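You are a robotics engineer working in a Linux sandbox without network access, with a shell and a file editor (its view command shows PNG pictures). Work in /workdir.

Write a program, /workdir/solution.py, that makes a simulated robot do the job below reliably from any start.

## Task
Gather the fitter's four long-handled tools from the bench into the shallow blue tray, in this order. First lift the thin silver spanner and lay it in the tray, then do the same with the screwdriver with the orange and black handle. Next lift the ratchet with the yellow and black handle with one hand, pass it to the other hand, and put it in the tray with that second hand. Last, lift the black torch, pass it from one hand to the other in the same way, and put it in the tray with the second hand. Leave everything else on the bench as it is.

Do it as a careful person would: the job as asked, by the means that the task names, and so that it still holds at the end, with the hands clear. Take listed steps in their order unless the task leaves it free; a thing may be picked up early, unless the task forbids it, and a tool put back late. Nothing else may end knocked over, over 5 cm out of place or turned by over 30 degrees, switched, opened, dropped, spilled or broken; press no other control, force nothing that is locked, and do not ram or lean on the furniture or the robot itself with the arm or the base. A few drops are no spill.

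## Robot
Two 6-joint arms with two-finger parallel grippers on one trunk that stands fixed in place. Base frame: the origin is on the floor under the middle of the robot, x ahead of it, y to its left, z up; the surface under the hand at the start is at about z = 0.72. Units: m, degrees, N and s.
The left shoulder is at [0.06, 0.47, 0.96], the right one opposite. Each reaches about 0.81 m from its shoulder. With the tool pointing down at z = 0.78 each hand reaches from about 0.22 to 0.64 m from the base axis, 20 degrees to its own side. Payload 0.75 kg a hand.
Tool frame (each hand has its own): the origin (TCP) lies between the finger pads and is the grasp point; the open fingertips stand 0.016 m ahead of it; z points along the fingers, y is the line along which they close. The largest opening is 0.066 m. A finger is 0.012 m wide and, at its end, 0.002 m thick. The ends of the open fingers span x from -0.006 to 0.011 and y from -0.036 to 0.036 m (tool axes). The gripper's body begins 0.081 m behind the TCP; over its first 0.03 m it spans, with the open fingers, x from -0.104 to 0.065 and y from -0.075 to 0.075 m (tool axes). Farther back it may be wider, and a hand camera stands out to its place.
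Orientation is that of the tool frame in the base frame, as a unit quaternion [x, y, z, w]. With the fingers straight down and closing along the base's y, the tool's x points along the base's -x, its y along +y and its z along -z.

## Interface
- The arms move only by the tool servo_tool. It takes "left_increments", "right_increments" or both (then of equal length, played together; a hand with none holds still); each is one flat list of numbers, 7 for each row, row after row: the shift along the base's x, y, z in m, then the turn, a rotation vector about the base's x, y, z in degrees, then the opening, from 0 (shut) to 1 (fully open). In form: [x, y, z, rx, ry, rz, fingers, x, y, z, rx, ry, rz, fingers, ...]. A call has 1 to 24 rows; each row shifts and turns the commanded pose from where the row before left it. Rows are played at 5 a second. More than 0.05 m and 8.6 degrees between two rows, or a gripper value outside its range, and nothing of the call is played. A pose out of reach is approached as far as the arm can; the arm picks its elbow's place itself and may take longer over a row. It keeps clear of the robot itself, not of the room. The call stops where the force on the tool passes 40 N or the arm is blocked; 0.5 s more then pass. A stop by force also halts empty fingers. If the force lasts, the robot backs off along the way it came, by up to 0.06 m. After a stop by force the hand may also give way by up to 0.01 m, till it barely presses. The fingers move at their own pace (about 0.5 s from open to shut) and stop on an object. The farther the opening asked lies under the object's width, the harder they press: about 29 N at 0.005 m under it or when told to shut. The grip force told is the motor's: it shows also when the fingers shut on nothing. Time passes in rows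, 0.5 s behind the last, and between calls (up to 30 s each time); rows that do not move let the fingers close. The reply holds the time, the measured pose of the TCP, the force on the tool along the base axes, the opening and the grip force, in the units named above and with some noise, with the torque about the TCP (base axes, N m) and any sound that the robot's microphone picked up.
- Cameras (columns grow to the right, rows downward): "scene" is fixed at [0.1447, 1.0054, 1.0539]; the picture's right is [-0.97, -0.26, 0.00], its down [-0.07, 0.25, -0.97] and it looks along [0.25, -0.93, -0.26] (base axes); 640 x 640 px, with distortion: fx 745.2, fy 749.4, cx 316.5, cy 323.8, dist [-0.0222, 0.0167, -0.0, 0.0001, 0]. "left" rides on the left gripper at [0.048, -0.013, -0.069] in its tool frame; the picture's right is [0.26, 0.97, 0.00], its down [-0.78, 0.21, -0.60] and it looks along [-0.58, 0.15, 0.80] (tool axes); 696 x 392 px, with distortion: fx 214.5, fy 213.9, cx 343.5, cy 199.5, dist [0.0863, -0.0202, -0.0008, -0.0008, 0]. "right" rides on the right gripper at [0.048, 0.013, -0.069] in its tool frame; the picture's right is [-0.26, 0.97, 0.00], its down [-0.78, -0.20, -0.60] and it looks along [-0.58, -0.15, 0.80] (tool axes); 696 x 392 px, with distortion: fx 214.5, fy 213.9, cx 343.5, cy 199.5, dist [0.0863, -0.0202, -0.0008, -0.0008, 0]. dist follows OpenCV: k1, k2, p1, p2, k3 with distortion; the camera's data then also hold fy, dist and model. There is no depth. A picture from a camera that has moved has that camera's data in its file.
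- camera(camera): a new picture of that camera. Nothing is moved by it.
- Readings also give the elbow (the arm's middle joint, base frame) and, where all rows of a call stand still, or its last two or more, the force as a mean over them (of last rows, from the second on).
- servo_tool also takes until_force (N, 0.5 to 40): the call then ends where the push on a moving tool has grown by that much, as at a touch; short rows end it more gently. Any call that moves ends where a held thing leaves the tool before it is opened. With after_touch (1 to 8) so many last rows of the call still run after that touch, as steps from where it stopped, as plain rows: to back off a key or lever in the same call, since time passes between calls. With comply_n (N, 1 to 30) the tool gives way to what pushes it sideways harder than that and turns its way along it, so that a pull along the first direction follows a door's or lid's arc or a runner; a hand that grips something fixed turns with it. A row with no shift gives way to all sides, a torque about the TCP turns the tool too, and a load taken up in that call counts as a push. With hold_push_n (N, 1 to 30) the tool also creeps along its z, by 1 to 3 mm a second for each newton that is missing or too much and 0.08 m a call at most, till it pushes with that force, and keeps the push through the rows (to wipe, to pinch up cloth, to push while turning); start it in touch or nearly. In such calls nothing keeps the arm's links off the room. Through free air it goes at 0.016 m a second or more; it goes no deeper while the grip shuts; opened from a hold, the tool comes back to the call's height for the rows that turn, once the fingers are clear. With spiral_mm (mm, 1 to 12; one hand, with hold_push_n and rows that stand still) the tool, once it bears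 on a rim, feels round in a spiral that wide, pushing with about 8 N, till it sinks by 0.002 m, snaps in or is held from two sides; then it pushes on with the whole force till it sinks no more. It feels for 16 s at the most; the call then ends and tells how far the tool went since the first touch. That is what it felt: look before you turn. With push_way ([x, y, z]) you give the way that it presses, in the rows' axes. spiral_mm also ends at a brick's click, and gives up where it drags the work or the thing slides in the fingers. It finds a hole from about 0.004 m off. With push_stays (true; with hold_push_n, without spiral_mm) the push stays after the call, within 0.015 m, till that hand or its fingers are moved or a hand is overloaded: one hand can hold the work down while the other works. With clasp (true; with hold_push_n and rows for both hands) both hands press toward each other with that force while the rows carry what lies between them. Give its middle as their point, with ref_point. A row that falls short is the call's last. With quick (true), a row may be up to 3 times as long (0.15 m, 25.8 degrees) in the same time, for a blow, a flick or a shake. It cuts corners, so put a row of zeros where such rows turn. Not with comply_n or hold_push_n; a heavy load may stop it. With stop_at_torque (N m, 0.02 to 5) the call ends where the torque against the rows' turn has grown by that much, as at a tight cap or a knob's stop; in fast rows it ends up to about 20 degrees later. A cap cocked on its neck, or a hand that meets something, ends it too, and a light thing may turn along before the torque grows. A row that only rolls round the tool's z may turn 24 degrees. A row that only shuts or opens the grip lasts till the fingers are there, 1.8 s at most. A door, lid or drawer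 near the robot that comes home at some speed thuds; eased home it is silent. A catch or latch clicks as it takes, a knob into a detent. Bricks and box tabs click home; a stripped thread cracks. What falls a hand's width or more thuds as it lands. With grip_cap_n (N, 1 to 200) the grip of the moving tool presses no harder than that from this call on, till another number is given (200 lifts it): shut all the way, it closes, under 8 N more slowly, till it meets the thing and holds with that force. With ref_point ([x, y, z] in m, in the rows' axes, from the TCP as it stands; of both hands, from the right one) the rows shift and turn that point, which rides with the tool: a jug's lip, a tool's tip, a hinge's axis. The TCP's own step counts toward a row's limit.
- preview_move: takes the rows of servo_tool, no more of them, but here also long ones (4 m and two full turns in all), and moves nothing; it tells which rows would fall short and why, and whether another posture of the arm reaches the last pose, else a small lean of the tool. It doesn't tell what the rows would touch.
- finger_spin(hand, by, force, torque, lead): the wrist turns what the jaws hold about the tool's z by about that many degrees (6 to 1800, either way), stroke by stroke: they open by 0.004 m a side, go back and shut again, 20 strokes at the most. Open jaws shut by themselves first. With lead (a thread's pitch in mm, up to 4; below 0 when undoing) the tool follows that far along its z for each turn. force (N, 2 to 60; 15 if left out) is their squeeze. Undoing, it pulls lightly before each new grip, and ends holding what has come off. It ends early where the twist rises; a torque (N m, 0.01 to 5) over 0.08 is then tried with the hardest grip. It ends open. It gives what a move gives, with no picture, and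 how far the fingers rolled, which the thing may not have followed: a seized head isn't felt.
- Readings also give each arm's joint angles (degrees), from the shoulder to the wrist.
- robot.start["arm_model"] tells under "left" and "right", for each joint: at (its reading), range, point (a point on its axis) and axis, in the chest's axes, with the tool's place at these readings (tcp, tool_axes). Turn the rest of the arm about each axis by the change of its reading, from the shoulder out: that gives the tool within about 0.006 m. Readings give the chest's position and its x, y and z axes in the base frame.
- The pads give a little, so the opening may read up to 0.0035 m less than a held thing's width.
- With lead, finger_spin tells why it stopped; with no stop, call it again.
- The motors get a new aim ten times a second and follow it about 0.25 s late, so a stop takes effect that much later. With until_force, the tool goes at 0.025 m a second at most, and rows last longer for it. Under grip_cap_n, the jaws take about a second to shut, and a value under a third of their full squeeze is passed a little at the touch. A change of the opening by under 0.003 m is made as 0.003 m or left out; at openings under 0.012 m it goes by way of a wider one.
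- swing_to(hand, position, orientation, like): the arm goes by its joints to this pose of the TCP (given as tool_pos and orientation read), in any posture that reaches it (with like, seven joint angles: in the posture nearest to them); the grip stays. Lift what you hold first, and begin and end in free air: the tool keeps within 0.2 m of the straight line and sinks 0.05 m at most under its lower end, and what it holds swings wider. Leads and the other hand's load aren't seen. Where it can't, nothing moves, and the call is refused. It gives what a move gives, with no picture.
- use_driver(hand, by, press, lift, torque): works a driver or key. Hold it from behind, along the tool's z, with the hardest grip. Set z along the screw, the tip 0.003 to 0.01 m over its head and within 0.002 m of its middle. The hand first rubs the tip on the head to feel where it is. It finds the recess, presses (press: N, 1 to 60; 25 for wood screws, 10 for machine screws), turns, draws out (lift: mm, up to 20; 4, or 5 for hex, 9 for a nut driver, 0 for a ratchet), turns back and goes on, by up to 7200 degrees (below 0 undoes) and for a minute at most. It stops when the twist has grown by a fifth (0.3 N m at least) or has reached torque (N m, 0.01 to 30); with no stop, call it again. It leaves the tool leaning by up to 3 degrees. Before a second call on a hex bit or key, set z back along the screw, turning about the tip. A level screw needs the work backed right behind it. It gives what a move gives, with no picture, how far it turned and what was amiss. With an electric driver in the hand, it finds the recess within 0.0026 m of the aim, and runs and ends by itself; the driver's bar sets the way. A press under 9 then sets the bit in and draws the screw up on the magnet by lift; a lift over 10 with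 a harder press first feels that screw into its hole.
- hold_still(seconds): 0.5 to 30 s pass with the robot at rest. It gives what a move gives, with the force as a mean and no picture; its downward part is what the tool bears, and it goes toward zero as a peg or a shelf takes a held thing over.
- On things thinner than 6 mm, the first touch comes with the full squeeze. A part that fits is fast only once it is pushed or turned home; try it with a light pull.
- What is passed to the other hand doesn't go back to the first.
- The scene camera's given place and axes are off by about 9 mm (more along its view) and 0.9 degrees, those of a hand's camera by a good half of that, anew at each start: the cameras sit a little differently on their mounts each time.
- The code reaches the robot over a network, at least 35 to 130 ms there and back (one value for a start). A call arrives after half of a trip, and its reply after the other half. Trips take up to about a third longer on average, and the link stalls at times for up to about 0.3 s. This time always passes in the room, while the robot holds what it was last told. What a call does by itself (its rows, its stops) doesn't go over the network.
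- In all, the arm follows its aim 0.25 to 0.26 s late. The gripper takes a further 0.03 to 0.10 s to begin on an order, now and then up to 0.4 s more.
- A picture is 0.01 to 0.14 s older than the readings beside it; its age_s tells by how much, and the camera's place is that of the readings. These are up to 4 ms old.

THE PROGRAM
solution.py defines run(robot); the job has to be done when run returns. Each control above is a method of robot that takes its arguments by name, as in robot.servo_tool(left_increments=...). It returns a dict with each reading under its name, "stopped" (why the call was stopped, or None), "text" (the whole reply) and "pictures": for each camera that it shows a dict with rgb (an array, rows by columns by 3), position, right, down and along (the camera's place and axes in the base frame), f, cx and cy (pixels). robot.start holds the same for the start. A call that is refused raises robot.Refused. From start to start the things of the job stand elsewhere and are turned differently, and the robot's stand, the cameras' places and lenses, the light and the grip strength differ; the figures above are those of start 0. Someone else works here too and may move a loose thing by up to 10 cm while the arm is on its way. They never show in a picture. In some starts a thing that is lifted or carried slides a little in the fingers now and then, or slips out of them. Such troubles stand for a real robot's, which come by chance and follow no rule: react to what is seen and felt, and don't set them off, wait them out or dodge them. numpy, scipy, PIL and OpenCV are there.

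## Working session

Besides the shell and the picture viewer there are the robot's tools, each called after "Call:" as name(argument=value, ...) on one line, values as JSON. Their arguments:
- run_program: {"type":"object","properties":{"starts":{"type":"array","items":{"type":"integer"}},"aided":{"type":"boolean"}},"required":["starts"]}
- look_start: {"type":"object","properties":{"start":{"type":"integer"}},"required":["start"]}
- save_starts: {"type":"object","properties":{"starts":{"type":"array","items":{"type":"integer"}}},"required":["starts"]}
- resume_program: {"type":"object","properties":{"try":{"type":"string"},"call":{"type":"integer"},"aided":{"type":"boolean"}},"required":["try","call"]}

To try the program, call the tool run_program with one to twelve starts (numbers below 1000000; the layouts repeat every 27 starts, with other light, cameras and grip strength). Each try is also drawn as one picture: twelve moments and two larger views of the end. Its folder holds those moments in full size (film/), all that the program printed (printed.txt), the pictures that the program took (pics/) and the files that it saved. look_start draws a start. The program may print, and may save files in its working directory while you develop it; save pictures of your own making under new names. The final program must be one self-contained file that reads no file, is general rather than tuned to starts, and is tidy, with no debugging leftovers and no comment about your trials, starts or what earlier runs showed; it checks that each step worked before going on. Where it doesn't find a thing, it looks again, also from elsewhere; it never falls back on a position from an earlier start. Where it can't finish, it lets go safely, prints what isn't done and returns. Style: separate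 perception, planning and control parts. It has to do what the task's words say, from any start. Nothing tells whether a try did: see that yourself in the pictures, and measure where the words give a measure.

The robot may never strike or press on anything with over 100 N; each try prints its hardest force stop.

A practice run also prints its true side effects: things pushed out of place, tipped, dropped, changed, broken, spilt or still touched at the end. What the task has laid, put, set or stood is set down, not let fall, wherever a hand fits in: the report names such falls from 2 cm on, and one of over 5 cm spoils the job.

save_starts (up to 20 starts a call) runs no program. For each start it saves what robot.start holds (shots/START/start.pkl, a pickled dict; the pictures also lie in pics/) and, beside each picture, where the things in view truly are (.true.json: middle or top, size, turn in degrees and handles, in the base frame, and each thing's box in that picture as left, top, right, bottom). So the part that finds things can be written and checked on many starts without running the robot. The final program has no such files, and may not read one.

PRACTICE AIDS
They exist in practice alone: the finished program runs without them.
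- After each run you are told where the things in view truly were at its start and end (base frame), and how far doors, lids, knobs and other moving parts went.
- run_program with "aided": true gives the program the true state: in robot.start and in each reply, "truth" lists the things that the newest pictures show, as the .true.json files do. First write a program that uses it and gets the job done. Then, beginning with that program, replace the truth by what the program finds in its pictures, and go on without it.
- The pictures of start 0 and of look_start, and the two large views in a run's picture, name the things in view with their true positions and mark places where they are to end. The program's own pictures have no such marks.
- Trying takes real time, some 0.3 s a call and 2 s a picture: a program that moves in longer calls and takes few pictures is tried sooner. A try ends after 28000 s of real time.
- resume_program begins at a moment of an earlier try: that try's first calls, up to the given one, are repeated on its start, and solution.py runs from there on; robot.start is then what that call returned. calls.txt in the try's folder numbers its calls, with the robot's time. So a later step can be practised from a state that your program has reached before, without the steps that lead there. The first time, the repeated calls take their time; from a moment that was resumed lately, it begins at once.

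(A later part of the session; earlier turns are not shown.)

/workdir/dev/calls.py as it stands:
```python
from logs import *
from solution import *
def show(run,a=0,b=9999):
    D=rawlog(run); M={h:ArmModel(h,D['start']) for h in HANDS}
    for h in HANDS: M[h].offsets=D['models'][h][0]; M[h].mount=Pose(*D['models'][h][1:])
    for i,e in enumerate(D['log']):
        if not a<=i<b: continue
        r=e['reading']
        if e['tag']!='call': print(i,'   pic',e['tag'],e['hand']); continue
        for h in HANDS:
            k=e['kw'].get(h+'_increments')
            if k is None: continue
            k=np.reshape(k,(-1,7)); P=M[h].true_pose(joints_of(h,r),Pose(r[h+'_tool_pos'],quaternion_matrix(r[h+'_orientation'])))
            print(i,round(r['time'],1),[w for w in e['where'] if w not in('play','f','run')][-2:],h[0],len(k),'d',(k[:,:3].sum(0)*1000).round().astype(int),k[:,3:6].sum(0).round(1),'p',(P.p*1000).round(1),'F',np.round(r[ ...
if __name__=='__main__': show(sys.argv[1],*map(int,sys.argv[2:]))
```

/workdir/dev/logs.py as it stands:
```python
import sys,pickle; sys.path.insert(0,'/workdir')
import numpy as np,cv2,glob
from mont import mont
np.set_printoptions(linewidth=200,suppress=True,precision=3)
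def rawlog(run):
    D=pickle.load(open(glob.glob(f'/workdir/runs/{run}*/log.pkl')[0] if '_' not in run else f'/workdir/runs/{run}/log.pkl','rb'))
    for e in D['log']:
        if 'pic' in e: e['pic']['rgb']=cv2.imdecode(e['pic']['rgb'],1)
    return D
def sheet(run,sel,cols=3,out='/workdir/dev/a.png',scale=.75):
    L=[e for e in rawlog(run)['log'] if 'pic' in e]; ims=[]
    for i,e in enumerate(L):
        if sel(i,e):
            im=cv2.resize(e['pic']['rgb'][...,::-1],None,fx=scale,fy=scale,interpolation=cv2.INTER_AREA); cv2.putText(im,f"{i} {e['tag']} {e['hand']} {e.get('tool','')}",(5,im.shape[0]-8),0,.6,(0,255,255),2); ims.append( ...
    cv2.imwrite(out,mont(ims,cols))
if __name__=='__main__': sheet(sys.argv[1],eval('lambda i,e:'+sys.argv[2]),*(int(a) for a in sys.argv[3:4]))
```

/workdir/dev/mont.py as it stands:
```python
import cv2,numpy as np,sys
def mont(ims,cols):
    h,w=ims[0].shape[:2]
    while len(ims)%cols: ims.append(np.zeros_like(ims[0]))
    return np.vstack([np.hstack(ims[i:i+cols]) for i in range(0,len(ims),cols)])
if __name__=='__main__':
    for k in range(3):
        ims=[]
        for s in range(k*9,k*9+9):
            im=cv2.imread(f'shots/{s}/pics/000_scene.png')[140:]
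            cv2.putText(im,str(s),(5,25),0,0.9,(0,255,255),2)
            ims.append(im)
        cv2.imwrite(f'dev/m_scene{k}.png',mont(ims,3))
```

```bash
        for first in range(0, count, ROWS_PER_CALL):
            try:
                self.reading = self.robot.servo_tool(**options, **{
                    hand + "_increments": own[first:first + ROWS_PER_CALL].ravel().tolist()
                    for hand, own in rows.items()})
            except self.robot.Refused as refusal:
                raise Setback(f"a move was refused ({refusal})") from refusal
            if self.reading["stopped"]:
                raise Stopped(f"a move was stopped ({self.reading['stopped']})")

    def steps(self, hand, path, stride):
        steps, before = [], self.told(hand)
        for pose in map(self.models[hand].told_pose, path):
            distance, angle = before.gap(pose)
            count = int(max(distance / stride, angle / ROW_TURN)) + 1
            steps += [before.step_to(pose) / count] * count
            before = pose
        return steps

    def follow(self, paths, stride=0.045):
        """Moves along {hand: poses} and comes to rest."""
        self.play({hand: self.steps(hand, path, stride) + [STILL] for hand, path in paths.items()})

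    def is_at(self, hand, target, tolerance):
        distance, angle = self.pose(hand).gap(target)
        return distance < tolerance and angle < tolerance / 0.12

    def settle(self, hand, target, tolerance):
        """In free air, takes out what the joints' friction has left over."""
        for _ in range(3):
            if not self.is_at(hand, target, tolerance):
                self.play({hand: self.steps(hand, [target], 0.02)})

    def close_in(self, hand, target):
        """Goes straight to a pose, gently over the last stretch, and ends at a touch.

        Returns by how much it fell short.
        """
        way_in = unit(target.p - self.pose(hand).p)

        def to_go():
            return (target.p - self.pose(hand).p) @ way_in

        self.play({hand: self.steps(hand, [target.shifted(-way_in * min(to_go(), 0.014))], 0.02)})
        for _ in range(3):
            before = to_go()
            try:
                self.play({hand: self.steps(hand, [target], 0.006)}, until_force=TOUCH_FORCE)
            except Stopped:
                if before - to_go() < 0.002:
                    break
                continue
            if self.is_at(hand, target, 0.002) or to_go() > max(0.0015, 0.7 * before):
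                break
        return to_go()

    def touch_down(self, hand):
        """Lets the hand creep on until it bears lightly on what is under it."""
        self.play({hand: [STILL] * 6}, hold_push_n=2)

    def set_opening(self, hand, opening):
        """Moves the fingers and returns where they came to rest."""
        self.asked[hand] = min(opening, FULL_OPENING)
        self.play({hand: [STILL] * 3})
        return self.opening(hand)
E
python3 - <<'P'
s=open('/workdir/src/50_planning.py').read()
s=s.replace('''def free_pose(x, y, z, hand, yaw=0.0, roll=0.0):''','''def free_pose(x, y, z, hand, yaw=0.0, roll=0.0, pitch=0.0):''')
s=s.replace("rot_x(-side * roll) @ rot_z(side * yaw) @ DOWNWARD)","rot_x(-side * roll) @ rot_z(side * yaw) @ rot_y(pitch) @ DOWNWARD)").replace("return Pose([x, side * y, z], rot_x","return Pose([x, side * y, z],\n                rot_x")
s=s.replace('''    """A tool in a hand."""
    tool: Tool''','''    """A tool in a hand."""
    hand: str
    tool: Tool''')
a=s.index('def plan_tray_views'); b=s.index('# ---- Grips and stances')
s=s[:a]+'''SURVEY_PLACES = ((0.42, 0.2), (0.42, 0.48), (0.27, 0.48), (0.27, 0.2))
SECOND_SURVEY_PLACES = ((0.33, 0.13), (0.36, 0.34), (0.35, 0.62), (0.24, 0.34))
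SURVEY_HEIGHT = BENCH + 0.33
TRAY_POSTURES = ((-50, 0), (50, 15), (170, 30), (0, 65), (-20, 35))
SPARE_TRAY_POSTURES = ((-90, 10), (10, 10), (120, 20))


def plan_tray_views(model, lens, tray, surroundings, postures):
    """For each posture (yaw and roll), a pose from which a shut hand sees the tray well."""
    hand = model.hand
    outline = tray.apply(lattice([-1, -0.5, 0, 0.5, 1], [-1, 0, 1], [0]).reshape(-1, 3)
                         * [*TRAY_HALF, 0])
    normals, offsets = finger_planes(0.0, 1, margin=0.003)

    def shortcomings(pose):
        camera = pose @ model.mount
        pixels = lens.project(camera.local(outline))
        seen = ((pixels > 15) & (pixels < np.array(lens.size) - 15)).all(1)
        sight = model.mount.p + unit(pose.local(outline) - model.mount.p) * np.arange(
            0.03, 0.11, 0.01)[:, None, None]
        sight[..., 1] = np.abs(sight[..., 1])
        seen &= ((sight @ normals.T - offsets).max(-1) > 0).all(0)
        return 1 - seen.mean() + np.linalg.norm(camera.p - tray.p)

    poses = []
    for yaw, roll in postures:
        options = sorted((free_pose(x, y, z, hand, yaw * DEG, roll * DEG, pitch * DEG)
                          for x, y, z, pitch in itertools.product(
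                              np.arange(0.26, 0.47, 0.05), np.arange(-0.1, 0.31, 0.05),
                              (0.89, 0.95, 1.01), (0, 25))), key=shortcomings)
        poses += itertools.islice(
            (pose for pose in options if surroundings.cost(hand, pose, 0.0) < 0.6), 1)
    return poses


def plan_close_view(hand, place, like, surroundings):
    """A pose, turned much like a given one, from which an open hand sees all of a lying tool."""
    upright = rot_z(like.yaw + np.pi) @ DOWNWARD
    outward = unit((place.p - SHOULDER[hand]) * [1, 1, 0])
    options = []
    for lean, height, behind in itertools.product((0, 12, 24, 36), (0.115, 0.15, 0.19, 0.24),
                                                  (0.06, 0.09)):
        axes = rotation(np.cross(outward, UP) * lean * DEG) @ upright
        pose = Pose(place.p + axes @ [behind, 0, -height], axes)
        options.append((surroundings.cost(hand, pose, FULL_OPENING) + (lean / 20)**2
                        + 20 * height + 5 * behind, pose))
    return min(options, key=lambda option: option[0])[1]


'''+s[b:]
s=s.replace('''@dataclass
class Stance:
    """A hand's pose at a tool, and what speaks against it."""
    cost: float
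    pose: Pose
''','''@dataclass
class Stance:
    """A hand at a lying tool, and what speaks against it."""
    cost: float
    pose: Pose = None
    place: Pose = None
    grip: Pose = None
    opening: float = 0.0


def cheapest(stances):
    return min(stances, key=lambda stance: stance.cost, default=Stance(np.inf))
''')
a=s.index('def best_stance'); b=s.index('def backed_off')
s=s[:a]+'''def best_stance(hand, tool, place, grip, play, surroundings, picking):
    """The best lean about a lying tool's axis, with the fingertips above what it lies on."""
    x = grip_place(grip)
    opening = min(2 * tool.half_width(x) + play, FULL_OPENING)
    floor = place.apply([x, 0, 0])[2] - tool.height - tool.slope * x + (0 if tool.flat else 0.002)
    best = Stance(np.inf)
    for roll in ROLLS[:1] if picking and tool.flat else ROLLS:
        cost = (roll / (20 * DEG))**2
        if cost > best.cost:
            break
        pose = holding(place, grip, roll)
        sunk = max(floor - lowest_fingertip(pose, opening), 0)
        if picking:
            pose = pose.shifted(pose.R[:, 2] * sunk / -abs(pose.R[2, 2]))
            cost += 0 if tool.flat else (sunk / 0.005)**2 + HOPELESS * (sunk > 0.011)
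        else:
            pose = pose.shifted(UP * sunk)
            cost += 0 if tool.flat else (sunk / 0.01)**2
        cost += surroundings.cost(hand, pose, opening)
        if cost < best.cost:
            best = Stance(cost, pose, place, grip, opening)
    return best


def plan_grasps(hand, tool, place, x, surroundings):
    """For each grip at x, the best stance to lift the tool by; narrow where room is short."""
    return [cheapest(charged(best_stance(hand, tool, place, grip, play, surroundings, True),
                             cost + narrowness)
                     for play, narrowness in ((0.026, 0), (0.018, 0.7), (0.011, 2.5)))
            for grip, cost in grips_at(x)]


def plan_rest(load, near, tray, surroundings):
    """A free place on the bench to put a held tool down, near a point."""
    stances = []
    for x, y, yaw in itertools.product((0.33, 0.38, 0.43), near[1] + np.arange(-0.3, 0.31, 0.06),
                                       np.arange(0, 360, 45) * DEG):
        place = load.tool.lying(x, y, yaw)
        body = load.tool.balls(place)
        gap = min(tray_distance(tray.local(body[:, :3])).min() - 0.02,
                  (np.linalg.norm(body[:, None, :3] - surroundings.balls[:, :3], axis=-1)
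                   - body[:, 3:] - surroundings.balls[:, 3]).min())
        stances.append(charged(
            best_stance(load.hand, load.tool, place, load.in_hand, 0.02, surroundings, False),
            (max(0.04 - gap, 0) / 0.008)**2 + 10 * np.linalg.norm(place.p[:2] - near[:2])))
    return cheapest(stances)


def plan_hands(tool, place, tray, second_hand):
    """Pairs of the hand that lifts a tool and the one that lays it down, the handiest first.

    second_hand is the hand that the tool has been passed to already, if any.
    """
    def effort(pair):
        farthest = max(np.linalg.norm((pose.p - SHOULDER[hand])[:2])
                       for hand, pose in zip(pair, (place, tray)))
        return max(farthest, 0.61) + 0.01 * (pair[0] != pair[1]) + (
            second_hand is not None and pair != (second_hand, second_hand))

    pairs = [(hand, OTHER[hand]) for hand in HANDS if tool.pass_grips]
    pairs += [(hand, hand) for hand in HANDS if not tool.must_pass or hand == second_hand]
    return sorted(pairs, key=effort)


'''+s[b:]
s=s.replace('''def grip_at(x''','''def charged(stance, cost):
    return replace(stance, cost=stance.cost + cost)


def grip_at(x''',1)
a=s.index('def plan_pass'); b=s.index('# ---- Room in the tray')
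s=s[:a]+'''def unrolled(pose):
    """The frame on the same axis whose y is level."""
    return Pose(pose.p, rot_z(pose.yaw) @ rot_y(-np.arcsin(pose.R[2, 0])))


def plan_pass(load, taking_grip, tray, surroundings, now):
    """Where the tool is to be while it is passed, and what speaks against that."""
    giver, taker = load.hand, OTHER[load.hand]
    joints = inverse(giver, now)

    def cost(pose):
        giving, taking = facing(giver, pose, load.in_hand), facing(taker, pose, taking_grip)
        over_tray = ramp(tray_distance(tray.local(pose.apply(load.tool.spine()))), 0.03, 0).mean()
        return (surroundings.cost(giver, giving, 0.03, load)
                + surroundings.cost(taker, taking, FULL_OPENING)
                + surroundings.cost(taker, backed_off(taking, PASS_APPROACH), FULL_OPENING)
                + 0.1 * np.sum((inverse(giver, giving) - joints)**2) + 0.7 * over_tray
                + 5 * np.linalg.norm(giving.p - now.p) * (abs(now.R[2, 2]) < 0.3)
                + sum(ramp(np.linalg.norm((pose.p - SHOULDER[hand])[:2]), 0.55, 0.65)
                      for hand in HANDS))

    poses = [Pose([x, y, PASS_HEIGHT], rot_z((yaw + turn) * DEG))
             for x, y, yaw, turn in itertools.product((0.31, 0.35, 0.39), (-0.06, 0.0, 0.06, 0.12),
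                                                      (0, -15, 15, -30, 30), (0, 180))]
    costs = [cost(pose) + (pose.R[1, 0] / 0.3)**2 for pose in poses]
    return poses[np.argmin(costs)], min(costs)


def plan_overviews(taker, tool_pose, taking, surroundings):
    """Poses from which the taking hand sees an offered tool from above, the best first."""
    options = []
    for lean, height, behind in itertools.product((10, 20, 30), (0.11, 0.14), (0.06, 0.085)):
        axes = (rot_x(-SIDE[taker] * lean * DEG) @ rot_z(np.pi * (taking.R[0, 0] > 0)) @ DOWNWARD)
        pose = Pose(tool_pose.p + axes @ [behind, 0, -height], axes)
        options.append((surroundings.cost(taker, pose, FULL_OPENING) + lean / 20 + 20 * height
                        + 5 * behind, pose))
    return [pose for _, pose in sorted(options, key=lambda option: option[0])]


def plan_taking(taker, tool, pose, grip, giver_balls):
    """The grip nearest to the wished one that leaves room beside the giving hand, or None."""
    for shift in sorted(np.arange(-0.03, 0.031, 0.001), key=abs):
        moved = grip @ Pose([-shift, 0, 0])
        x, taking = grip_place(moved), facing(taker, pose, moved)
        gaps = [hand_clearance(backed_off(taking, back).local(giver_balls[:, :3]), opening)
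                - giver_balls[:, 3]
                for back in (0, 0.03) for opening in (2 * tool.half_width(x) - 0.004, 0.045)]
        if np.min(gaps) > FINGER_GAP and tool.can_be_held_at(x):
            return moved
    return None


'''+s[b:]
s=s.replace("PASS_APPROACH = 0.075\n","PASS_APPROACH = 0.075\nFINGER_GAP = 0.007\n")
s+='''

def plan_laying(hand, tool, grips, later, tray, laid, surroundings):
    """The best stance to lay a tool in the tray with one of these (grip, cost) pairs.

    later holds (tool, hand, grip place) for the tools that have to fit in afterwards.
    """
    berths = [Berths(*entry, tray, laid) for entry in [(tool, hand, grip_place(grips[0][0])), *later]]
    return cheapest(
        charged(best_stance(hand, tool, place, grip, RELEASE_PLAY, surroundings, False),
                place_cost + grip_cost)
        for place_cost, place in plan_places(berths, tray) for grip, grip_cost in grips)
'''
s=s.replace("def __init__(self, tool, tray, hand, x, laid):","def __init__(self, tool, hand, x, tray, laid):")
open('/workdir/src/50_planning.py','w').write(s)
s=open('/workdir/src/10_base.py').read()
s=s.replace("from dataclasses import dataclass","from dataclasses import dataclass, replace")
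open('/workdir/src/10_base.py','w').write(s)
s=open('/workdir/src/20_shapes.py').read()
s=s.replace('''    balance: float      # x at which one hand alone holds it best
''','''    balance: float      # x at which one hand alone holds it best
    grip_range: tuple   # between these x it can be held
''')
s=s.replace('''    @property
    def half_length''','''    def can_be_held_at(self, x):
        return self.grip_range[0] <= x <= self.grip_range[1]

    @property
    def half_length''')
s=s.replace("balance=0.003, pass_grips=()","balance=0.003, grip_range=(-0.04, 0.04), pass_grips=()")
s=s.replace("balance=-0.045, pass_grips","balance=-0.045, grip_range=(-0.085, -0.006),\n    pass_grips")
s=s.replace("balance=0.043, pass_grips","balance=0.043, grip_range=(0.015, 0.062),\n    pass_grips")
s=s.replace("balance=-0.005, pass_grips=(0.012","balance=-0.005, grip_range=(-0.045, 0.02),\n    pass_grips=(0.012")
open('/workdir/src/20_shapes.py','w').write(s)
P
cat > src/70_job.py <<'E'
# ======================================================================================
# The job
# ======================================================================================

ATTEMPTS = 8
PASS_OPENING = 0.056
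WIDTH_TOLERANCE = 0.0065
SEARCH_ORDER = (SCREWDRIVER, RATCHET, TORCH, SPANNER)


class GiveUp(Exception):
    """The job can't be finished."""


class Job:
    """The steps of the job, and what is known of the bench."""

    def __init__(self, robot):
        self.arms = Arms(robot)
        self.start_views = [self.arms.view_of(hand, robot.start) for hand in HANDS]
        self.tray = None
        self.posts = NO_BALLS
        self.places = {}        # where each lying tool was last seen
        self.laid = []          # the tools that have been set down in the tray
        self.second_hand = {}   # the hand that each tool has been passed to
        self.load = None
        self.laying_hand = None

    # ---- Moving about ---------------------------------------------------------------------

    def other_tools(self, tool):
        return np.concatenate([NO_BALLS] + [other.balls(place) for other, place in self.places.items()
                                            if other is not tool])

    def surroundings(self, tool=None, *more):
        """All that is known to be in the way, apart from this tool."""
        rim = tray_balls(self.tray) if self.tray else NO_BALLS
        return Surroundings(self.posts, padded(np.r_[rim, self.other_tools(tool)], 0.002), *more)

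    def load_pose(self):
        return self.arms.pose(self.load.hand) @ self.load.in_hand

    def in_the_air(self, hand):
        """The other hand and what it holds, with room to spare."""
        balls = self.arms.bulk(OTHER[hand])
        if self.load and self.load.hand != hand:
            balls = np.r_[balls, self.load.tool.balls(self.load_pose())]
        return padded(balls, 0.015)

    def travel(self, hand, goal):
        load = self.load if self.load and self.load.hand == hand else None
        self.arms.follow({hand: plan_route(
            hand, self.arms.pose(hand), goal, self.surroundings(None, self.in_the_air(hand)),
            self.arms.asked[hand], load)})
        if load and not self.arms.grips_something(hand):
            raise Setback("it slipped out")

    def park(self, hand):
        self.arms.asked[hand] = FULL_OPENING
        if not self.arms.is_at(hand, parking(hand), 0.03):
            self.travel(hand, parking(hand))

    def rise(self, hand):
        self.arms.follow({hand: [raised(hand, self.arms.pose(hand), CARRY_HEIGHT)]}, 0.025)

    def withdraw(self, hand, distance):
        """Draws opened fingers straight back from what was between them."""
        self.arms.follow({hand: [backed_off(self.arms.pose(hand), distance)]}, 0.015)

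    # ---- Looking round --------------------------------------------------------------------

    def survey(self, places):
        """Views of the bench from high up, with both hands."""
        views = []
        for x, y in places:
            goals = {hand: free_pose(x, y, SURVEY_HEIGHT, hand, -15 * DEG) for hand in HANDS}
            self.arms.follow({hand: plan_route(hand, self.arms.pose(hand), goals[hand],
                                               self.surroundings(), FULL_OPENING)
                              for hand in HANDS})
            views += [self.arms.look(hand) for hand in HANDS]
        return views

    def tray_views(self, hand, postures):
        self.park(OTHER[hand])
        self.arms.asked[hand] = 0.0
        views = []
        for pose in plan_tray_views(self.arms.models[hand], self.start_views[HANDS.index(hand)].lens,
                                    self.tray, Surroundings(padded(self.posts, 0.025)), postures):
            self.travel(hand, pose)
            views.append(self.arms.look(hand))
        self.park(hand)
        return views

    def get_bearings(self):
        """Calibrates the arms and finds the tray, the tools and what stands in the way."""
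        views = self.start_views + self.survey(SURVEY_PLACES)
        for hand in HANDS:
            locate_fingertips([view for view in views if view.model.hand == hand])
        self.tray = search_tray(views)
        if not self.tray:
            views += self.survey(SECOND_SURVEY_PLACES)
            self.tray = search_tray(views)
        if not self.tray:
            raise GiveUp("the tray wasn't found")
        self.tray, _ = calibrate(self.arms.models, views, self.tray)
        self.posts = find_posts(views)
        for postures, enough in ((TRAY_POSTURES, np.inf), (SPARE_TRAY_POSTURES, 5)):
            wanting = [hand for hand in HANDS if enough == np.inf or agreeing[hand] < enough]
            for hand in wanting:
                views += self.tray_views(hand, postures)
            if wanting:
                self.tray, agreeing = calibrate(self.arms.models, views, self.tray)
        self.locate_tools(views)
        self.posts = find_posts([self.blanked(view) for view in views])

    def blanked(self, view, tool=None):
        """The view without the tools that are known, apart from this one."""
        balls = [other.balls(place) + [0, 0, 0, 0.003] for other, place in self.places.items()
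                 if other is not tool and not (other.flat and other in self.laid)]
        return view.without(np.concatenate([NO_BALLS, *balls]))

    def locate_tools(self, views):
        self.places = {tool: self.places[tool] for tool in self.laid}
        for tool in SEARCH_ORDER:
            if tool not in self.laid:
                sighting = search_tool(tool, [self.blanked(view) for view in views], WORK_ZONE)
                if sighting:
                    self.places[tool] = sighting.pose

    def hunt(self, tool):
        """Looks the whole bench over for a tool whose place isn't known."""
        views = []
        for places in (SURVEY_PLACES, SECOND_SURVEY_PLACES):
            views += self.survey(places)
            self.track_tray(views)
            self.locate_tools(views)
            if tool in self.places:
                return
        raise GiveUp(f"the {tool.name} wasn't found")

    def track_tray(self, views):
        """Brings the tray's pose up to date; what lies in it goes along."""
        tray = fit_tray(views, self.tray)
        if not tray and (rough := search_tray(views)):
            turn = np.pi * (rough.R[:, 0] @ self.tray.R[:, 0] < 0)
            tray = fit_tray(views, rough @ Pose(R=rot_z(turn)))
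        if tray:
            for tool in self.laid:
                self.places[tool] = tray @ self.tray.inv() @ self.places[tool]
            self.tray = tray
        return tray is not None

    def inspect(self, hand, tool, like):
        """Looks at a lying tool from close by, with the hand turned much like a given pose."""
        self.arms.asked[hand] = FULL_OPENING
        for _ in range(3):
            expected = self.places.pop(tool)
            self.places[tool] = expected
            self.travel(hand, plan_close_view(hand, expected, like, self.surroundings()))
            view = self.blanked(self.arms.look(hand), tool)
            del self.places[tool]
            sighting = search_tool(tool, [view], zone_around(expected.p, 0.18), expected)
            if not sighting:
                raise Setback("it isn't where it was expected")
            place = sighting.pose
            for _ in range(2):
                place = resting(tool, place, self.tray, self.other_tools(tool))
                place = refine(tool, [view], place, (0.004, 0.002, 1.5 * DEG)).pose
            self.places[tool] = place
            if np.linalg.norm(tool.ends(place).mean(0) - expected.p) < 0.02 and sighting.seen > 0.8:
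                break
            like = place @ expected.inv() @ like

    # ---- Lifting --------------------------------------------------------------------------

    def plan_laying(self, hand, tool, grips):
        later = []
        for other in TOOLS:
            if other in self.places and other not in self.laid and other is not tool:
                first, last = plan_hands(other, self.places[other], self.tray, None)[0]
                later.append((other, last, other.balance if first == last else other.pass_grips[1]))
        laid = {other: self.places[other] for other in self.laid}
        return plan_laying(hand, tool, grips, later, self.tray, laid, self.surroundings(tool))

    def plan_grasp(self, tool, hand, laying_hand):
        x = tool.balance if hand == laying_hand else tool.pass_grips[0]
        grasps = plan_grasps(hand, tool, self.places[tool], x, self.surroundings(tool))
        now = self.arms.pose(hand)
        grasps = [charged(grasp, 0.2 * now.gap(grasp.pose)[1]) for grasp in grasps]
        if hand != laying_hand:
            return cheapest(grasps)
        grip = self.plan_laying(hand, tool, [(grasp.grip, grasp.cost) for grasp in grasps]).grip
        return next(grasp for grasp in grasps if grasp.grip is grip)

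    def confirm(self, hand, tool):
        if not still_there(tool, self.blanked(self.arms.look(hand), tool), self.places[tool]):
            raise Setback("it has been moved")

    def shut_on(self, hand, tool, x):
        """Shuts the fingers and checks that what stops them is as wide as the tool."""
        if abs(self.arms.set_opening(hand, 0.0) - 2 * tool.half_width(x)) > WIDTH_TOLERANCE:
            raise Setback("the fingers didn't get hold of it")

    def lift(self, tool):
        pairs = plan_hands(tool, self.places[tool], self.tray, self.second_hand.get(tool))[:2]
        grasps = {pair: self.plan_grasp(tool, *pair) for pair in pairs}
        hand, self.laying_hand = min(pairs, key=lambda pair: posture_cost(pair[0], grasps[pair].pose) > HOPELESS)
        self.park(OTHER[hand])
        self.inspect(hand, tool, grasps[hand, self.laying_hand].pose)
        grasp = self.plan_grasp(tool, hand, self.laying_hand)
        self.arms.asked[hand] = grasp.opening
        self.travel(hand, backed_off(grasp.pose, 0.055))
        self.arms.settle(hand, backed_off(grasp.pose, 0.055), 0.004)
        self.confirm(hand, tool)
        if self.arms.close_in(hand, grasp.pose.shifted(UP * 0.003 * tool.flat)) > 0.006:
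            raise Setback("the fingers met something on the way down")
        if tool.flat:
            self.arms.touch_down(hand)
        self.confirm(hand, tool)
        in_hand = self.arms.pose(hand).inv() @ self.places[tool]
        self.shut_on(hand, tool, grip_place(in_hand))
        self.load = Load(hand, tool, centred(in_hand))
        del self.places[tool]
        self.rise(hand)

    # ---- Passing --------------------------------------------------------------------------

    def offer(self, grip):
        """Holds the tool out; returns the pose in which the other hand would take it."""
        giver = self.load.hand
        pose, cost = plan_pass(self.load, grip, self.tray, self.surroundings(), self.arms.pose(giver))
        if cost > HOPELESS:
            raise Setback("it hangs too awkwardly to be passed")
        giving = facing(giver, pose, self.load.in_hand)
        if not self.arms.is_at(giver, giving, 0.02):
            self.travel(giver, giving)
            self.arms.settle(giver, giving, 0.006)
        return facing(OTHER[giver], unrolled(self.load_pose()), grip)

    def examine_offer(self, taking):
        """The taking hand looks how the tool really sits in the giving one."""
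        giver, tool = self.load.hand, self.load.tool
        taker, pose = OTHER[giver], unrolled(self.load_pose())
        around = self.surroundings(None, self.in_the_air(taker))
        for overview in plan_overviews(taker, pose, taking, around)[:9:4]:
            self.travel(taker, overview)
            view = self.blanked(self.arms.look(taker)).without(padded(self.arms.bulk(giver), 0.004))
            if sighting := fit_offered(tool, view, pose, grip_place(self.load.in_hand)):
                seen = sighting.pose @ pose.inv() @ self.load_pose()
                self.load.in_hand = self.arms.pose(giver).inv() @ seen
                return
        raise Setback("it can't be made out in the hand")

    def hand_over(self):
        giver, tool = self.load.hand, self.load.tool
        taker = OTHER[giver]
        self.park(taker)
        wished = self.plan_laying(taker, tool, grips_at(tool.pass_grips[1])).grip
        self.examine_offer(self.offer(wished))
        self.offer(wished)
        pose = unrolled(self.load_pose())
        grip = plan_taking(taker, tool, pose, wished, self.arms.bulk(giver))
        if not grip:
            raise Setback("there is no room on it for the second hand")
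        taking = facing(taker, pose, grip)
        self.arms.asked[taker] = PASS_OPENING
        self.travel(taker, backed_off(taking, PASS_APPROACH))
        self.arms.settle(taker, backed_off(taking, 0.045), 0.003)
        if not self.arms.grips_something(giver):
            raise Setback("it slipped out")
        if self.arms.close_in(taker, taking) > 0.006:
            raise Setback("the second hand met something")
        in_hand = self.arms.pose(taker).inv() @ taking @ grip
        self.shut_on(taker, tool, grip_place(in_hand))
        self.load = Load(taker, tool, centred(in_hand))
        self.second_hand[tool] = taker
        self.arms.set_opening(giver, PASS_OPENING)
        self.withdraw(giver, PASS_APPROACH)
        self.park(giver)

    # ---- Setting down ---------------------------------------------------------------------

    def lower(self, stance):
        """Lowers the held tool to its place and lets go of it."""
        hand, tool = self.load.hand, self.load.tool
        self.arms.settle(hand, stance.pose.shifted(UP * 0.045), 0.003)
        short = self.arms.close_in(hand, stance.pose.shifted(-UP * 0.001))
        if not self.arms.grips_something(hand):
            raise Setback("it slipped out")
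        if short > TRAY_RIM:
            raise Setback("it met something on the way down")
        self.load, self.places[tool] = None, stance.place
        self.arms.set_opening(hand, self.arms.opening(hand) + RELEASE_PLAY)
        self.withdraw(hand, 0.05)

    def lay_in_tray(self):
        hand, tool = self.load.hand, self.load.tool
        grips = [(self.load.in_hand, 0.0)]
        stance = self.plan_laying(hand, tool, grips)
        for height in (CARRY_HEIGHT, BENCH + 0.075):
            self.travel(hand, raised(hand, stance.pose, height))
            view = self.arms.look(hand).without(padded(tool.balls(self.load_pose()), 0.004))
            self.track_tray([view])
            stance = self.plan_laying(hand, tool, grips)
        self.travel(hand, raised(hand, stance.pose, BENCH + 0.075))
        self.lower(stance)
        self.inspect(hand, tool, stance.pose)
        if not lies_in(self.tray, tool, self.places[tool]):
            raise Setback("it doesn't lie wholly in the tray")
        self.laid.append(tool)

    def put_back(self):
        """Lays the held tool on a free part of the bench."""
        hand = self.load.hand
        self.park(OTHER[hand])
        self.rise(hand)
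        stance = plan_rest(self.load, self.arms.pose(hand).p, self.tray, self.surroundings())
        self.travel(hand, raised(hand, stance.pose, CARRY_HEIGHT))
        self.lower(stance)

    # ---- The whole ------------------------------------------------------------------------

    def recover(self):
        """Ends with both hands empty and clear of the bench."""
        if self.load and not self.arms.grips_something(self.load.hand):
            pose = self.load_pose()
            self.places[self.load.tool] = self.load.tool.lying(*pose.p[:2], pose.yaw)
            self.load = None
        for hand in HANDS:
            if not (self.load and self.load.hand == hand):
                if self.arms.asked[hand] == 0:
                    self.arms.set_opening(hand, self.arms.opening(hand) + 0.014)
                if self.arms.pose(hand).p[2] < PASS_HEIGHT + 0.02:
                    self.withdraw(hand, 0.06)
                self.rise(hand)
        if self.load:
            self.put_back()

    def fetch(self, tool):
        """Gets one tool into the tray, starting over after each setback."""
        for attempt in range(ATTEMPTS):
            try:
                if attempt:
                    self.recover()
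                if tool not in self.places:
                    self.hunt(tool)
                self.lift(tool)
                if self.load.hand != self.laying_hand:
                    self.hand_over()
                self.lay_in_tray()
                return
            except Setback as setback:
                print(f"The {tool.name}: {setback}.")
        raise GiveUp(f"the {tool.name} couldn't be put in the tray")

    def clear_away(self):
        for _ in range(3):
            try:
                self.recover()
                for hand in HANDS:
                    self.park(hand)
                return
            except Setback as setback:
                print(f"Clearing the hands: {setback}.")

    def run(self):
        try:
            self.get_bearings()
            for tool in TOOLS:
                self.fetch(tool)
        except (GiveUp, Setback) as reason:
            print(f"Stopped: {reason}.")
        self.clear_away()
        missing = [tool.name for tool in TOOLS if tool not in self.laid]
        print("Not in the tray: " + ", ".join(missing) + "." if missing else "All four are in the tray.")


def run(robot):
    Job(robot).run()
E
python3 - <<'P'
s=open('/workdir/src/50_planning.py').read()
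s=s.replace('''def holding(pose''','''def centred(in_hand):
    """A tool's pose in the hand once the fingers have shut and lined it up between them."""
    along = unit(in_hand.R[:, 0] * [1, 0, 1])
    across = np.array([0, np.sign(in_hand.R[1, 1]), 0])
    return Pose(in_hand.p * [1, 0, 1], np.c_[along, across, np.cross(along, across)])


def holding(pose''',1)
open('/workdir/src/50_planning.py','w').write(s)
P
cat > dev/spy.py <<'E'
import pickle, traceback, time
LOG=[]
def _where(): return [f.name for f in traceback.extract_stack()[:-2] if f.name not in('f','run','<module>','play','_w')][-4:]
class Spy:
    def __init__(s,robot): s.r=robot; s.start=robot.start; s.Refused=robot.Refused; s.job=None
    def __getattr__(s,n):
        def f(**kw):
            r=getattr(s.r,n)(**kw); j=s.job
            if n!='camera': LOG.append(dict(tag='call',name=n,kw=kw,reading={k:x for k,x in r.items() if k not in('pictures','truth')},where=_where()))
            else:
                h=kw['camera']; p=dict(r['pictures'][h]); p['rgb']=cv2.imencode('.png',p['rgb'])[1]; w=_where()
                LOG.append(dict(tag=w[-2],where=w,hand=h,pic=p,reading={k:x for k,x in j.arms.reading.items() if k not in('pictures','truth')},truth=r.get('truth'),tool=getattr(j,'cur',''),
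                    load=j.load and (j.load.hand,j.load.in_hand.p,j.load.in_hand.R),places={t.name:(q.p,q.R) for t,q in j.places.items()},laid=[t.name for t in j.laid],tray=j.tray and (j.tray.p,j.tray.R)))
            return r
        return f
NOTES=[]
def note(*a): NOTES.append((len(LOG),' '.join(str(x) for x in a)))
def _fmt(s): return 'None' if s is None else f"{s.agreement:.2f}/{s.seen:.2f} at {s.pose.p.round(3)} {s.pose.yaw/DEG:.0f}"
def _wrap(owner,name,show):
    g=globals(); fn=g[name] if owner is None else getattr(owner,name)
    def _w(*a,**k):
        t=time.process_time(); r=fn(*a,**k); note(name,show(r,*a),f'[{time.process_time()-t:.1f}s]'); return r
    if owner is None: g[name]=_w
    else: setattr(owner,name,_w)
_wrap(None,'search_tool',lambda r,t,v,*a:f"{t.name} {len(v)} {_fmt(r)}")
_wrap(None,'fit_offered',lambda r,t,v,p,x:f"{t.name} {_fmt(r)}"+(f" d {(p.local(r.pose.apply([x,0,0]))*1000-[x*1000,0,0]).round()} swing {((r.pose.yaw-p.yaw)/DEG+180)%360-180:.0f} x {x:.3f}" if r else ''))
_wrap(None,'still_there',lambda r,t,v,p:f"{t.name} {r} {_fmt(refine(t,[v],p,(0.001,0.0015,0.7*DEG)))}")
_wrap(None,'calibrate',lambda r,*a:f"{r[1]} {r[0].p.round(3)} {r[0].yaw/DEG:.1f}")
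_wrap(None,'find_posts',lambda r,*a:len(r))
_wrap(None,'locate_fingertips',lambda r,*a:round(r,2))
_wrap(None,'fit_tray',lambda r,v,t:r and f"{(t.local(r.p)*1000).round()} {(r.yaw-t.yaw)/DEG:.1f}")
_wrap(None,'plan_pass',lambda r,*a:f"{r[0].p} {r[0].yaw/DEG:.0f} cost {r[1]:.1f}")
_wrap(None,'plan_taking',lambda r,*a:r and round(grip_place(r),3))
_wrap(Arms,'close_in',lambda r,s,h,t:f"{h} short {r*1000:.1f} off {(t.local(s.pose(h).p)*1000).round()}")
_wrap(Arms,'set_opening',lambda r,s,h,o:f"{h} {o:.3f} -> {r}")
_wrap(Job,'plan_grasp',lambda r,s,t,h,l:f"{t.name} {h}>{l} cost {r.cost:.1f} open {r.opening:.3f} tilt {np.arccos(-r.pose.R[2,2])/DEG:.0f}")
_wrap(Job,'plan_laying',lambda r,s,h,t,g:f"{t.name} {h} cost {r.cost:.1f} at {(s.tray.local(r.place.p)*1000).round()} tilt {np.arccos(-r.pose.R[2,2])/DEG:.0f}")
_wrap(None,'lies_in',lambda r,tr,t,p:f"{t.name} {r} {(tr.local(p.p)*1000).round()} {((p.yaw-tr.yaw)/DEG+90)%180-90:.0f}")
_fetch=Job.fetch
def _f(s,t): s.cur=t.name; note('====',t.name); _fetch(s,t)
Job.fetch=_f
_print=print
def print(*a): note('>>>>',*a); _print(*[str(x)[:150] for x in a])
def run(robot):
    spy=Spy(robot); j=spy.job=Job(spy)
    try: j.run()
    finally: pickle.dump(dict(log=LOG,notes=NOTES,start={k:v for k,v in robot.start.items()},models={h:(m.offsets,m.mount.p,m.mount.R) for h,m in j.arms.models.items()},tray=(j.tray.p,j.tray.R),posts=j.posts),open('log.pkl','wb'))
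E
cat > dev/notes.py <<'E'
from logs import *
import re
D=rawlog(sys.argv[1]); pat=sys.argv[2] if len(sys.argv)>2 else '.'
for i,n in D['notes']:
    if re.search(pat,n): print(i,re.sub(r' \[0\.\ds\]','',re.sub(r' +',' ',n))[:150])
E
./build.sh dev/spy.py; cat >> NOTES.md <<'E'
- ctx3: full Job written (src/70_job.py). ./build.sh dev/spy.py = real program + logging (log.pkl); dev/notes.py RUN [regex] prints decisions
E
```

```text
(no output)
```

Call:
run_program(starts=[0], aided=true)

```text
start 0: the program ran to its end; ended at 483 s after 272 calls; force stops 0; side effects: none; picture: runs/011_start0/film.png
truly, at the start (base frame, m): spanner middle [0.32, -0.409, 0.724], turned 111.0 degrees; work tray top [0.369, -0.113, 0.722], turned 51.0 degrees; cross screwdriver middle [0.466, 0.277, 0.735], turned -156.0 degrees; ratchet middle [0.49, 0.113, 0.736], turned -14.0 degrees; work tray middle [0.369, -0.113, 0.731], turned 51.0 degrees; torch middle [0.464, 0.488, 0.742], turned 80.0 degrees; rubber stamp middle [0.622, 0.34, 0.759], turned -80.0 degrees; cleaner spray bottle trigger middle [0.596, -0.283, 0.9], turned to -0.0 degrees (shut 0.0, open 20.0); metal sleeve middle [0.652, 0.22, 0.755], turned -90.0 degrees; grooved bush middle [0.65, 0.11, 0.756], turned -90.0 degrees; cleaner spray bottle middle [0.612, -0.31, 0.832], turned -60.0 degrees; red-taped reject bush middle [0.63, -0.01, 0.756], turned -90.0 degrees; right bench drawer middle [0.395, -0.207, 0.594], slid to 0.0 (shut 0.0, open 0.34); left bench drawer middle [0.395, 0.387, 0.594], slid to 0.0 (shut 0.0, open 0.34); marker pen middle [0.705, 0.55, 0.729], turned -96.0 degrees
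truly, at the end (base frame, m): spanner middle [0.334, -0.128, 0.728], turned -128.0 degrees; work tray top [0.37, -0.115, 0.722], turned 51.0 degrees; cross screwdriver middle [0.371, -0.134, 0.732], turned 49.0 degrees; ratchet middle [0.345, -0.069, 0.736], turned 50.0 degrees; work tray middle [0.37, -0.115, 0.731], turned 51.0 degrees; torch middle [0.431, -0.118, 0.739], turned 49.0 degrees; cleaner spray bottle trigger middle [0.596, -0.283, 0.9], turned to -0.0 degrees (shut 0.0, open 20.0); oil bottle cap middle [0.622, -0.48, 0.897], turned -90.0 degrees; cleaner spray bottle middle [0.612, -0.31, 0.832], turned -60.0 degrees; way oil bottle middle [0.622, -0.48, 0.811], turned -90.0 degrees; left bench drawer middle [0.395, 0.387, 0.594], slid to 0.0 (shut 0.0, open 0.34); rubber stamp middle [0.622, 0.34, 0.759], turned -80.0 degrees
truly, parts that move: cleaner spray bottle trigger turns from 0 (shut) to 20 (open) degrees: -0 at the start, -0 to -0 on the way, -0 at the end; right bench drawer slides from 0 (shut) to 340 (open) mm: 0 at the start, 0 to 0 on the way, 0 at the end; left bench drawer slides from 0 (shut) to 340 (open) mm: 0 at the start, 0 to 0 on the way, 0 at the end; gauge plunger slides from 0 (shut) to 14 (open) mm: -0 at the start, -0 to -0 on the way, -0 at the end; press lever turns from 0 (shut) to 58 (open) degrees: -0 at the start, -0 to -0 on the way, -0 at the end; press ram slides from 0 (shut) to 19 (open) mm: 0 at the start, 0 to 0 on the way, 0 at the end; parts scale tare button slides from 0 (shut) to 2 (open) mm: -0 at the start, -0 to -0 on the way, -0 at the end
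The spanner: it has been moved.
The ratchet: the second hand met something.
All four are in the tray.
```

```bash
cd /workdir/dev; python3 notes.py 011_start0
```

```text
12 locate_fingertips 0.84
12 locate_fingertips 0.85
12 calibrate {'left': 0, 'right': 1} [ 0.362 -0.107 0.72 ] 52.0
12 find_posts 158
42 calibrate {'left': 3, 'right': 4} [ 0.374 -0.114 0.72 ] 50.5 [1.2s]
58 calibrate {'left': 4, 'right': 6} [ 0.373 -0.113 0.72 ] 50.5 [1.7s]
58 search_tool screwdriver 26 0.64/0.95 at [0.466 0.281 0.732] -156 [1.0s]
58 search_tool ratchet 26 0.61/0.87 at [0.491 0.118 0.732] -13
58 search_tool torch 26 0.57/1.00 at [0.463 0.489 0.74 ] 81
58 search_tool spanner 26 0.50/1.00 at [ 0.325 -0.409 0.724] 111
58 find_posts 500
58 ==== spanner
58 plan_laying spanner right cost 1.1 at [-31. 21. 6.] tilt 0
58 plan_grasp spanner right>right cost 0.3 open 0.038 tilt 0
58 plan_laying spanner left cost 24456.3 at [31. 45. 6.] tilt 29
58 plan_grasp spanner left>left cost 24451.8 open 0.038 tilt 24
60 search_tool spanner 1 0.70/1.00 at [ 0.325 -0.406 0.724] 110
60 plan_laying spanner right cost 0.8 at [-31. 21. 6.] tilt 0
60 plan_grasp spanner right>right cost 0.0 open 0.038 tilt 0
62 still_there spanner True 0.44/0.83 at [ 0.331 -0.404 0.724] 110
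65 close_in right short -1.2 off [-0. 0. 1.]
67 still_there spanner False -0.01/0.80 at [ 0.326 -0.405 0.724] 110
67 >>>> The spanner: it has been moved.
70 plan_laying spanner right cost 0.8 at [-31. 21. 6.] tilt 0
70 plan_grasp spanner right>right cost 0.0 open 0.038 tilt 0
70 plan_laying spanner left cost 23898.1 at [31. 45. 6.] tilt 29
70 plan_grasp spanner left>left cost 23893.6 open 0.038 tilt 24
72 search_tool spanner 1 0.68/1.00 at [ 0.344 -0.349 0.724] -69
74 search_tool spanner 1 0.57/1.00 at [ 0.342 -0.348 0.724] -70
74 plan_laying spanner right cost 0.8 at [-31. 21. 6.] tilt 0
74 plan_grasp spanner right>right cost 0.0 open 0.038 tilt 0
77 still_there spanner True 0.58/0.82 at [ 0.342 -0.348 0.724] -70
79 close_in right short -1.1 off [-0. -1. 1.]
81 still_there spanner True 0.60/0.79 at [ 0.341 -0.349 0.724] -69
82 set_opening right 0.000 -> 0.0126
83 plan_laying spanner right cost 0.8 at [-31. 21. 6.] tilt 0
85 fit_tray [ 0. -2. 0.] 0.1
85 plan_laying spanner right cost 0.8 at [-31. 21. 6.] tilt 0
87 fit_tray [ 0. -0. 0.] 0.2
87 plan_laying spanner right cost 0.8 at [-31. 21. 6.] tilt 0
91 close_in right short 1.0 off [ 0. -0. -1.]
92 set_opening right 0.021 -> 0.0208
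95 search_tool spanner 1 0.66/1.00 at [ 0.338 -0.126 0.726] 50
95 lies_in spanner True [-32. 20. 6.] -1
95 ==== screwdriver
95 plan_grasp screwdriver left>right cost 0.8 open 0.059 tilt 2
95 plan_laying screwdriver left cost 8.8 at [16. -9. 14.] tilt 32
95 plan_grasp screwdriver left>left cost 0.7 open 0.057 tilt 2
98 search_tool screwdriver 1 0.69/1.00 at [0.466 0.28 0.732] -156
98 plan_grasp screwdriver left>right cost 0.6 open 0.059 tilt 2
101 still_there screwdriver True 0.74/0.56 at [0.469 0.28 0.732] -156
103 close_in left short -0.8 off [0. 1. 1.]
104 still_there screwdriver True 0.65/0.55 at [0.47 0.281 0.732] -156
105 set_opening left 0.000 -> 0.0312
106 plan_laying screwdriver right cost 0.7 at [-16. -9. 14.] tilt 2
106 plan_pass [0.31 0. 0.87] 180 cost 1.8
111 fit_offered screwdriver 0.81/0.84 at [ 0.309 -0. 0.869] -179 d [ 1. 1. -0.] swing 0 x -0.064
111 plan_pass [0.31 0. 0.87] 180 cost 0.9
111 plan_taking -0.028
119 close_in right short -0.2 off [-0. -0. 0.]
120 set_opening right 0.000 -> 0.0282
121 set_opening left 0.056 -> 0.0562
123 plan_laying screwdriver right cost 0.7 at [-16. -9. 14.] tilt 2
126 fit_tray [-0. -0. 0.] -0.2
126 plan_laying screwdriver right cost 0.7 at [-16. -9. 14.] tilt 2
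128 fit_tray [ 0. -1. 0.] 0.1
128 plan_laying screwdriver right cost 0.7 at [-16. -9. 14.] tilt 2
132 close_in right short 0.4 off [-1. -1. -1.]
133 set_opening right 0.036 -> 0.0362
136 search_tool screwdriver 1 0.74/1.00 at [ 0.376 -0.134 0.734] 49
136 lies_in screwdriver True [-14. -14. 14.] -2
136 ==== ratchet
136 plan_grasp ratchet left>right cost 1.6 open 0.037 tilt 12
136 plan_grasp ratchet right>left cost 39.0 open 0.022 tilt 49
139 search_tool ratchet 1 0.73/1.00 at [0.491 0.117 0.732] -14
139 plan_grasp ratchet left>right cost 1.6 open 0.037 tilt 12
141 still_there ratchet True 0.70/0.70 at [0.492 0.117 0.732] -14
143 close_in left short -0.2 off [-0. -0. 0.]
144 still_there ratchet True 0.66/0.66 at [0.491 0.116 0.732] -14
145 set_opening left 0.000 -> 0.0158
146 plan_laying ratchet right cost 1.5 at [18. 48. 14.] tilt 0
146 plan_pass [0.31 0. 0.87] 180 cost 1.7
154 fit_offered ratchet 0.67/0.76 at [ 0.304 -0.001 0.869] 180 d [ 4. 2. -0.] swing 0 x 0.018
154 plan_pass [0.31 0. 0.87] 180 cost 1.0
154 plan_taking 0.05
162 close_in right short 70.3 off [ 8. -2. -70.]
162 >>>> The ratchet: the second hand met something.
173 close_in left short 0.5 off [ 1. 1. -1.]
174 set_opening left 0.024 -> 0.0238
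175 plan_grasp ratchet left>right cost 0.7 open 0.037 tilt 0
175 plan_grasp ratchet right>left cost 3.1 open 0.037 tilt 24
177 search_tool ratchet 1 0.72/1.00 at [0.326 0.066 0.732] 45
177 plan_grasp ratchet left>right cost 0.6 open 0.037 tilt 0
182 still_there ratchet True 0.79/0.68 at [0.326 0.067 0.732] 45
184 close_in left short 0.1 off [ 1. -1. -0.]
185 still_there ratchet True 0.75/0.66 at [0.326 0.067 0.732] 45
186 set_opening left 0.000 -> 0.0158
187 plan_laying ratchet right cost 1.5 at [18. 48. 14.] tilt 0
187 plan_pass [0.31 0. 0.87] 180 cost 1.6
194 fit_offered ratchet 0.66/0.76 at [0.305 0. 0.869] -174 d [4. 2. 0.] swing 6 x 0.019
194 plan_pass [0.31 0. 0.87] 180 cost 1.1
194 plan_taking 0.05
201 close_in right short -0.7 off [0. 0. 1.]
202 set_opening right 0.000 -> 0.0116
203 set_opening left 0.056 -> 0.0558
206 plan_laying ratchet right cost 1.6 at [18. 48. 14.] tilt 0
209 fit_tray None
209 plan_laying ratchet right cost 1.6 at [18. 48. 14.] tilt 0
212 fit_tray None
212 plan_laying ratchet right cost 1.6 at [18. 48. 14.] tilt 0
219 close_in right short 2.1 off [-1. 1. -2.]
220 set_opening right 0.020 -> 0.0196
223 search_tool ratchet 1 0.73/1.00 at [ 0.351 -0.07 0.734] 49
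223 lies_in ratchet True [19. 47. 14.] -2
223 ==== torch
223 plan_grasp torch left>right cost 0.3 open 0.054 tilt 3
223 plan_grasp torch right>left cost 50897.9 open 0.054 tilt 51
226 search_tool torch 1 0.61/1.00 at [0.464 0.485 0.739] 81
226 plan_grasp torch left>right cost 0.0 open 0.054 tilt 3
229 still_there torch True 0.60/0.88 at [0.463 0.486 0.739] 81
233 close_in left short -1.8 off [ 1. -1. 2.]
234 still_there torch True 0.67/0.86 at [0.463 0.486 0.739] 81
235 set_opening left 0.000 -> 0.0264
236 plan_laying torch right cost 1.6 at [ 34. -45. 21.] tilt 9
236 plan_pass [0.31 0. 0.87] 180 cost 1.6
241 fit_offered torch 0.35/0.71 at [ 0.305 -0.009 0.872] -175 d [ 7. 9. -0.] swing 5 x 0.013
241 plan_pass [0.31 0. 0.87] 180 cost 1.0
241 plan_taking -0.021
249 close_in right short -0.8 off [-0. 0. 1.]
250 set_opening right 0.000 -> 0.0278
251 set_opening left 0.056 -> 0.0564
253 plan_laying torch right cost 1.6 at [ 34. -45. 21.] tilt 9
256 fit_tray [-0. -1. 0.] -0.1
256 plan_laying torch right cost 1.6 at [ 34. -45. 21.] tilt 9
258 fit_tray [-0. -0. 0.] -0.1
258 plan_laying torch right cost 1.6 at [ 34. -45. 21.] tilt 9
264 close_in right short 2.4 off [-2. -0. -2.]
265 set_opening right 0.035 -> 0.0354
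268 search_tool torch 1 0.62/1.00 at [ 0.436 -0.118 0.741] 48
268 lies_in torch True [ 37. -48. 27.] -2
272 >>>> All four are in the tray.
```

```bash
cd /workdir/dev; python3 - <<'P'
import re
s=open('logs.py').read()
s=s.replace("""    L=[e for e in rawlog(run)['log'] if 'pic' in e]; ims=[]
    for i,e in enumerate(L):
        if sel(i,e):""","""    L=rawlog(run)['log']; ims=[]
    for i,e in enumerate(L):
        if 'pic' in e and sel(i,e):""")
open('logs.py','w').write(s)
P
python3 calls.py 011_start0 146 163 | cut -c1-220; python3 logs.py 011_start0 "i in (110,153,193,208,211,240)" 3
```

```text
146 262.4 ['travel', 'follow'] l 24 d [-169  -80   40] [ -9.7 100.8  98.9] p [350.8  32.4 867.1] F [ 18 -11 -12] o 0.0158 
147 264.8 ['travel', 'follow'] l 9 d [-56 -29  17] [ 1.8 39.3 27.5] p [297.6   2.6 884.6] F [ 12 -10 -16] o 0.0158 
148 265.5 ['offer', 'settle'] l 1 d [ -6   4 -13] [-4.2 -2.   4. ] p [293.2   5.3 883.8] F [ 6 -5 -3] o 0.0158 
149 266.3 ['offer', 'settle'] l 1 d [ -2   2 -13] [ 0.4  1.  -0.1] p [291.6   6.4 878.9] F [ 3 -3  3] o 0.0158 
150 267.0 ['offer', 'settle'] l 1 d [ 0  1 -8] [ 0.7  0.8 -0.1] p [289.7   8.  869.7] F [-3 -1  3] o 0.0158 
151 272.4 ['travel', 'follow'] r 24 d [ 67 273 -24] [  0.7  -3.  116.6] p [ 340.3 -133.9  985. ] F [ -9 -11  -4] o 0.066 
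152 275.1 ['travel', 'follow'] r 11 d [ 27 113 -10] [ 0.3 -3.9 47.9] p [369.6 -21.8 974.2] F [-12 -18  -6] o 0.066 
153    pic examine_offer right
154 280.9 ['travel', 'follow'] r 24 d [-57 -26 -50] [ -34.6   80.8 -102.2] p [317.6 -44.3 932. ] F [4 3 3] o 0.056 
155 286.3 ['travel', 'follow'] r 24 d [-62 -22 -38] [-66.6 111.  -70.2] p [269.  -69.2 882.1] F [  8   5 -11] o 0.056 
156 287.6 ['travel', 'follow'] r 9 d [-18  -5 -12] [-12.7  42.4 -21.2] p [262.7 -72.2 876.4] F [  7   4 -12] o 0.056 
157 288.4 ['hand_over', 'settle'] r 4 d [-9 26 -4] [ -6.9  24.2 -13.4] p [262.6 -72.2 876.5] F [  7   4 -13] o 0.056 
158 289.1 ['hand_over', 'settle'] r 4 d [-9 26 -4] [ -6.7  24.2 -13.4] p [262.5 -72.3 876.5] F [  6   4 -12] o 0.056 
159 289.9 ['hand_over', 'settle'] r 4 d [-9 26 -4] [ -6.7  24.2 -13.4] p [262.4 -72.3 876.5] F [  6   4 -11] o 0.056 
160 290.6 ['hand_over', 'close_in'] r 4 d [-7 57 -6] [ -6.8  24.  -13.5] p [262.3 -72.3 876.6] F [  5   3 -10] o 0.056 
161 291.3 ['hand_over', 'close_in'] r 12 d [-9 71 -8] [ -6.8  23.9 -13.5] p [262.3 -72.3 876.6] F [  6   3 -11] o 0.056 
162 292.9 ['withdraw', 'follow'] r 5 d [ 12 -58   3] [0.1 0.3 0.1] p [ 273.1 -128.1  881.8] F [  6   6 -12] o 0.056 
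```

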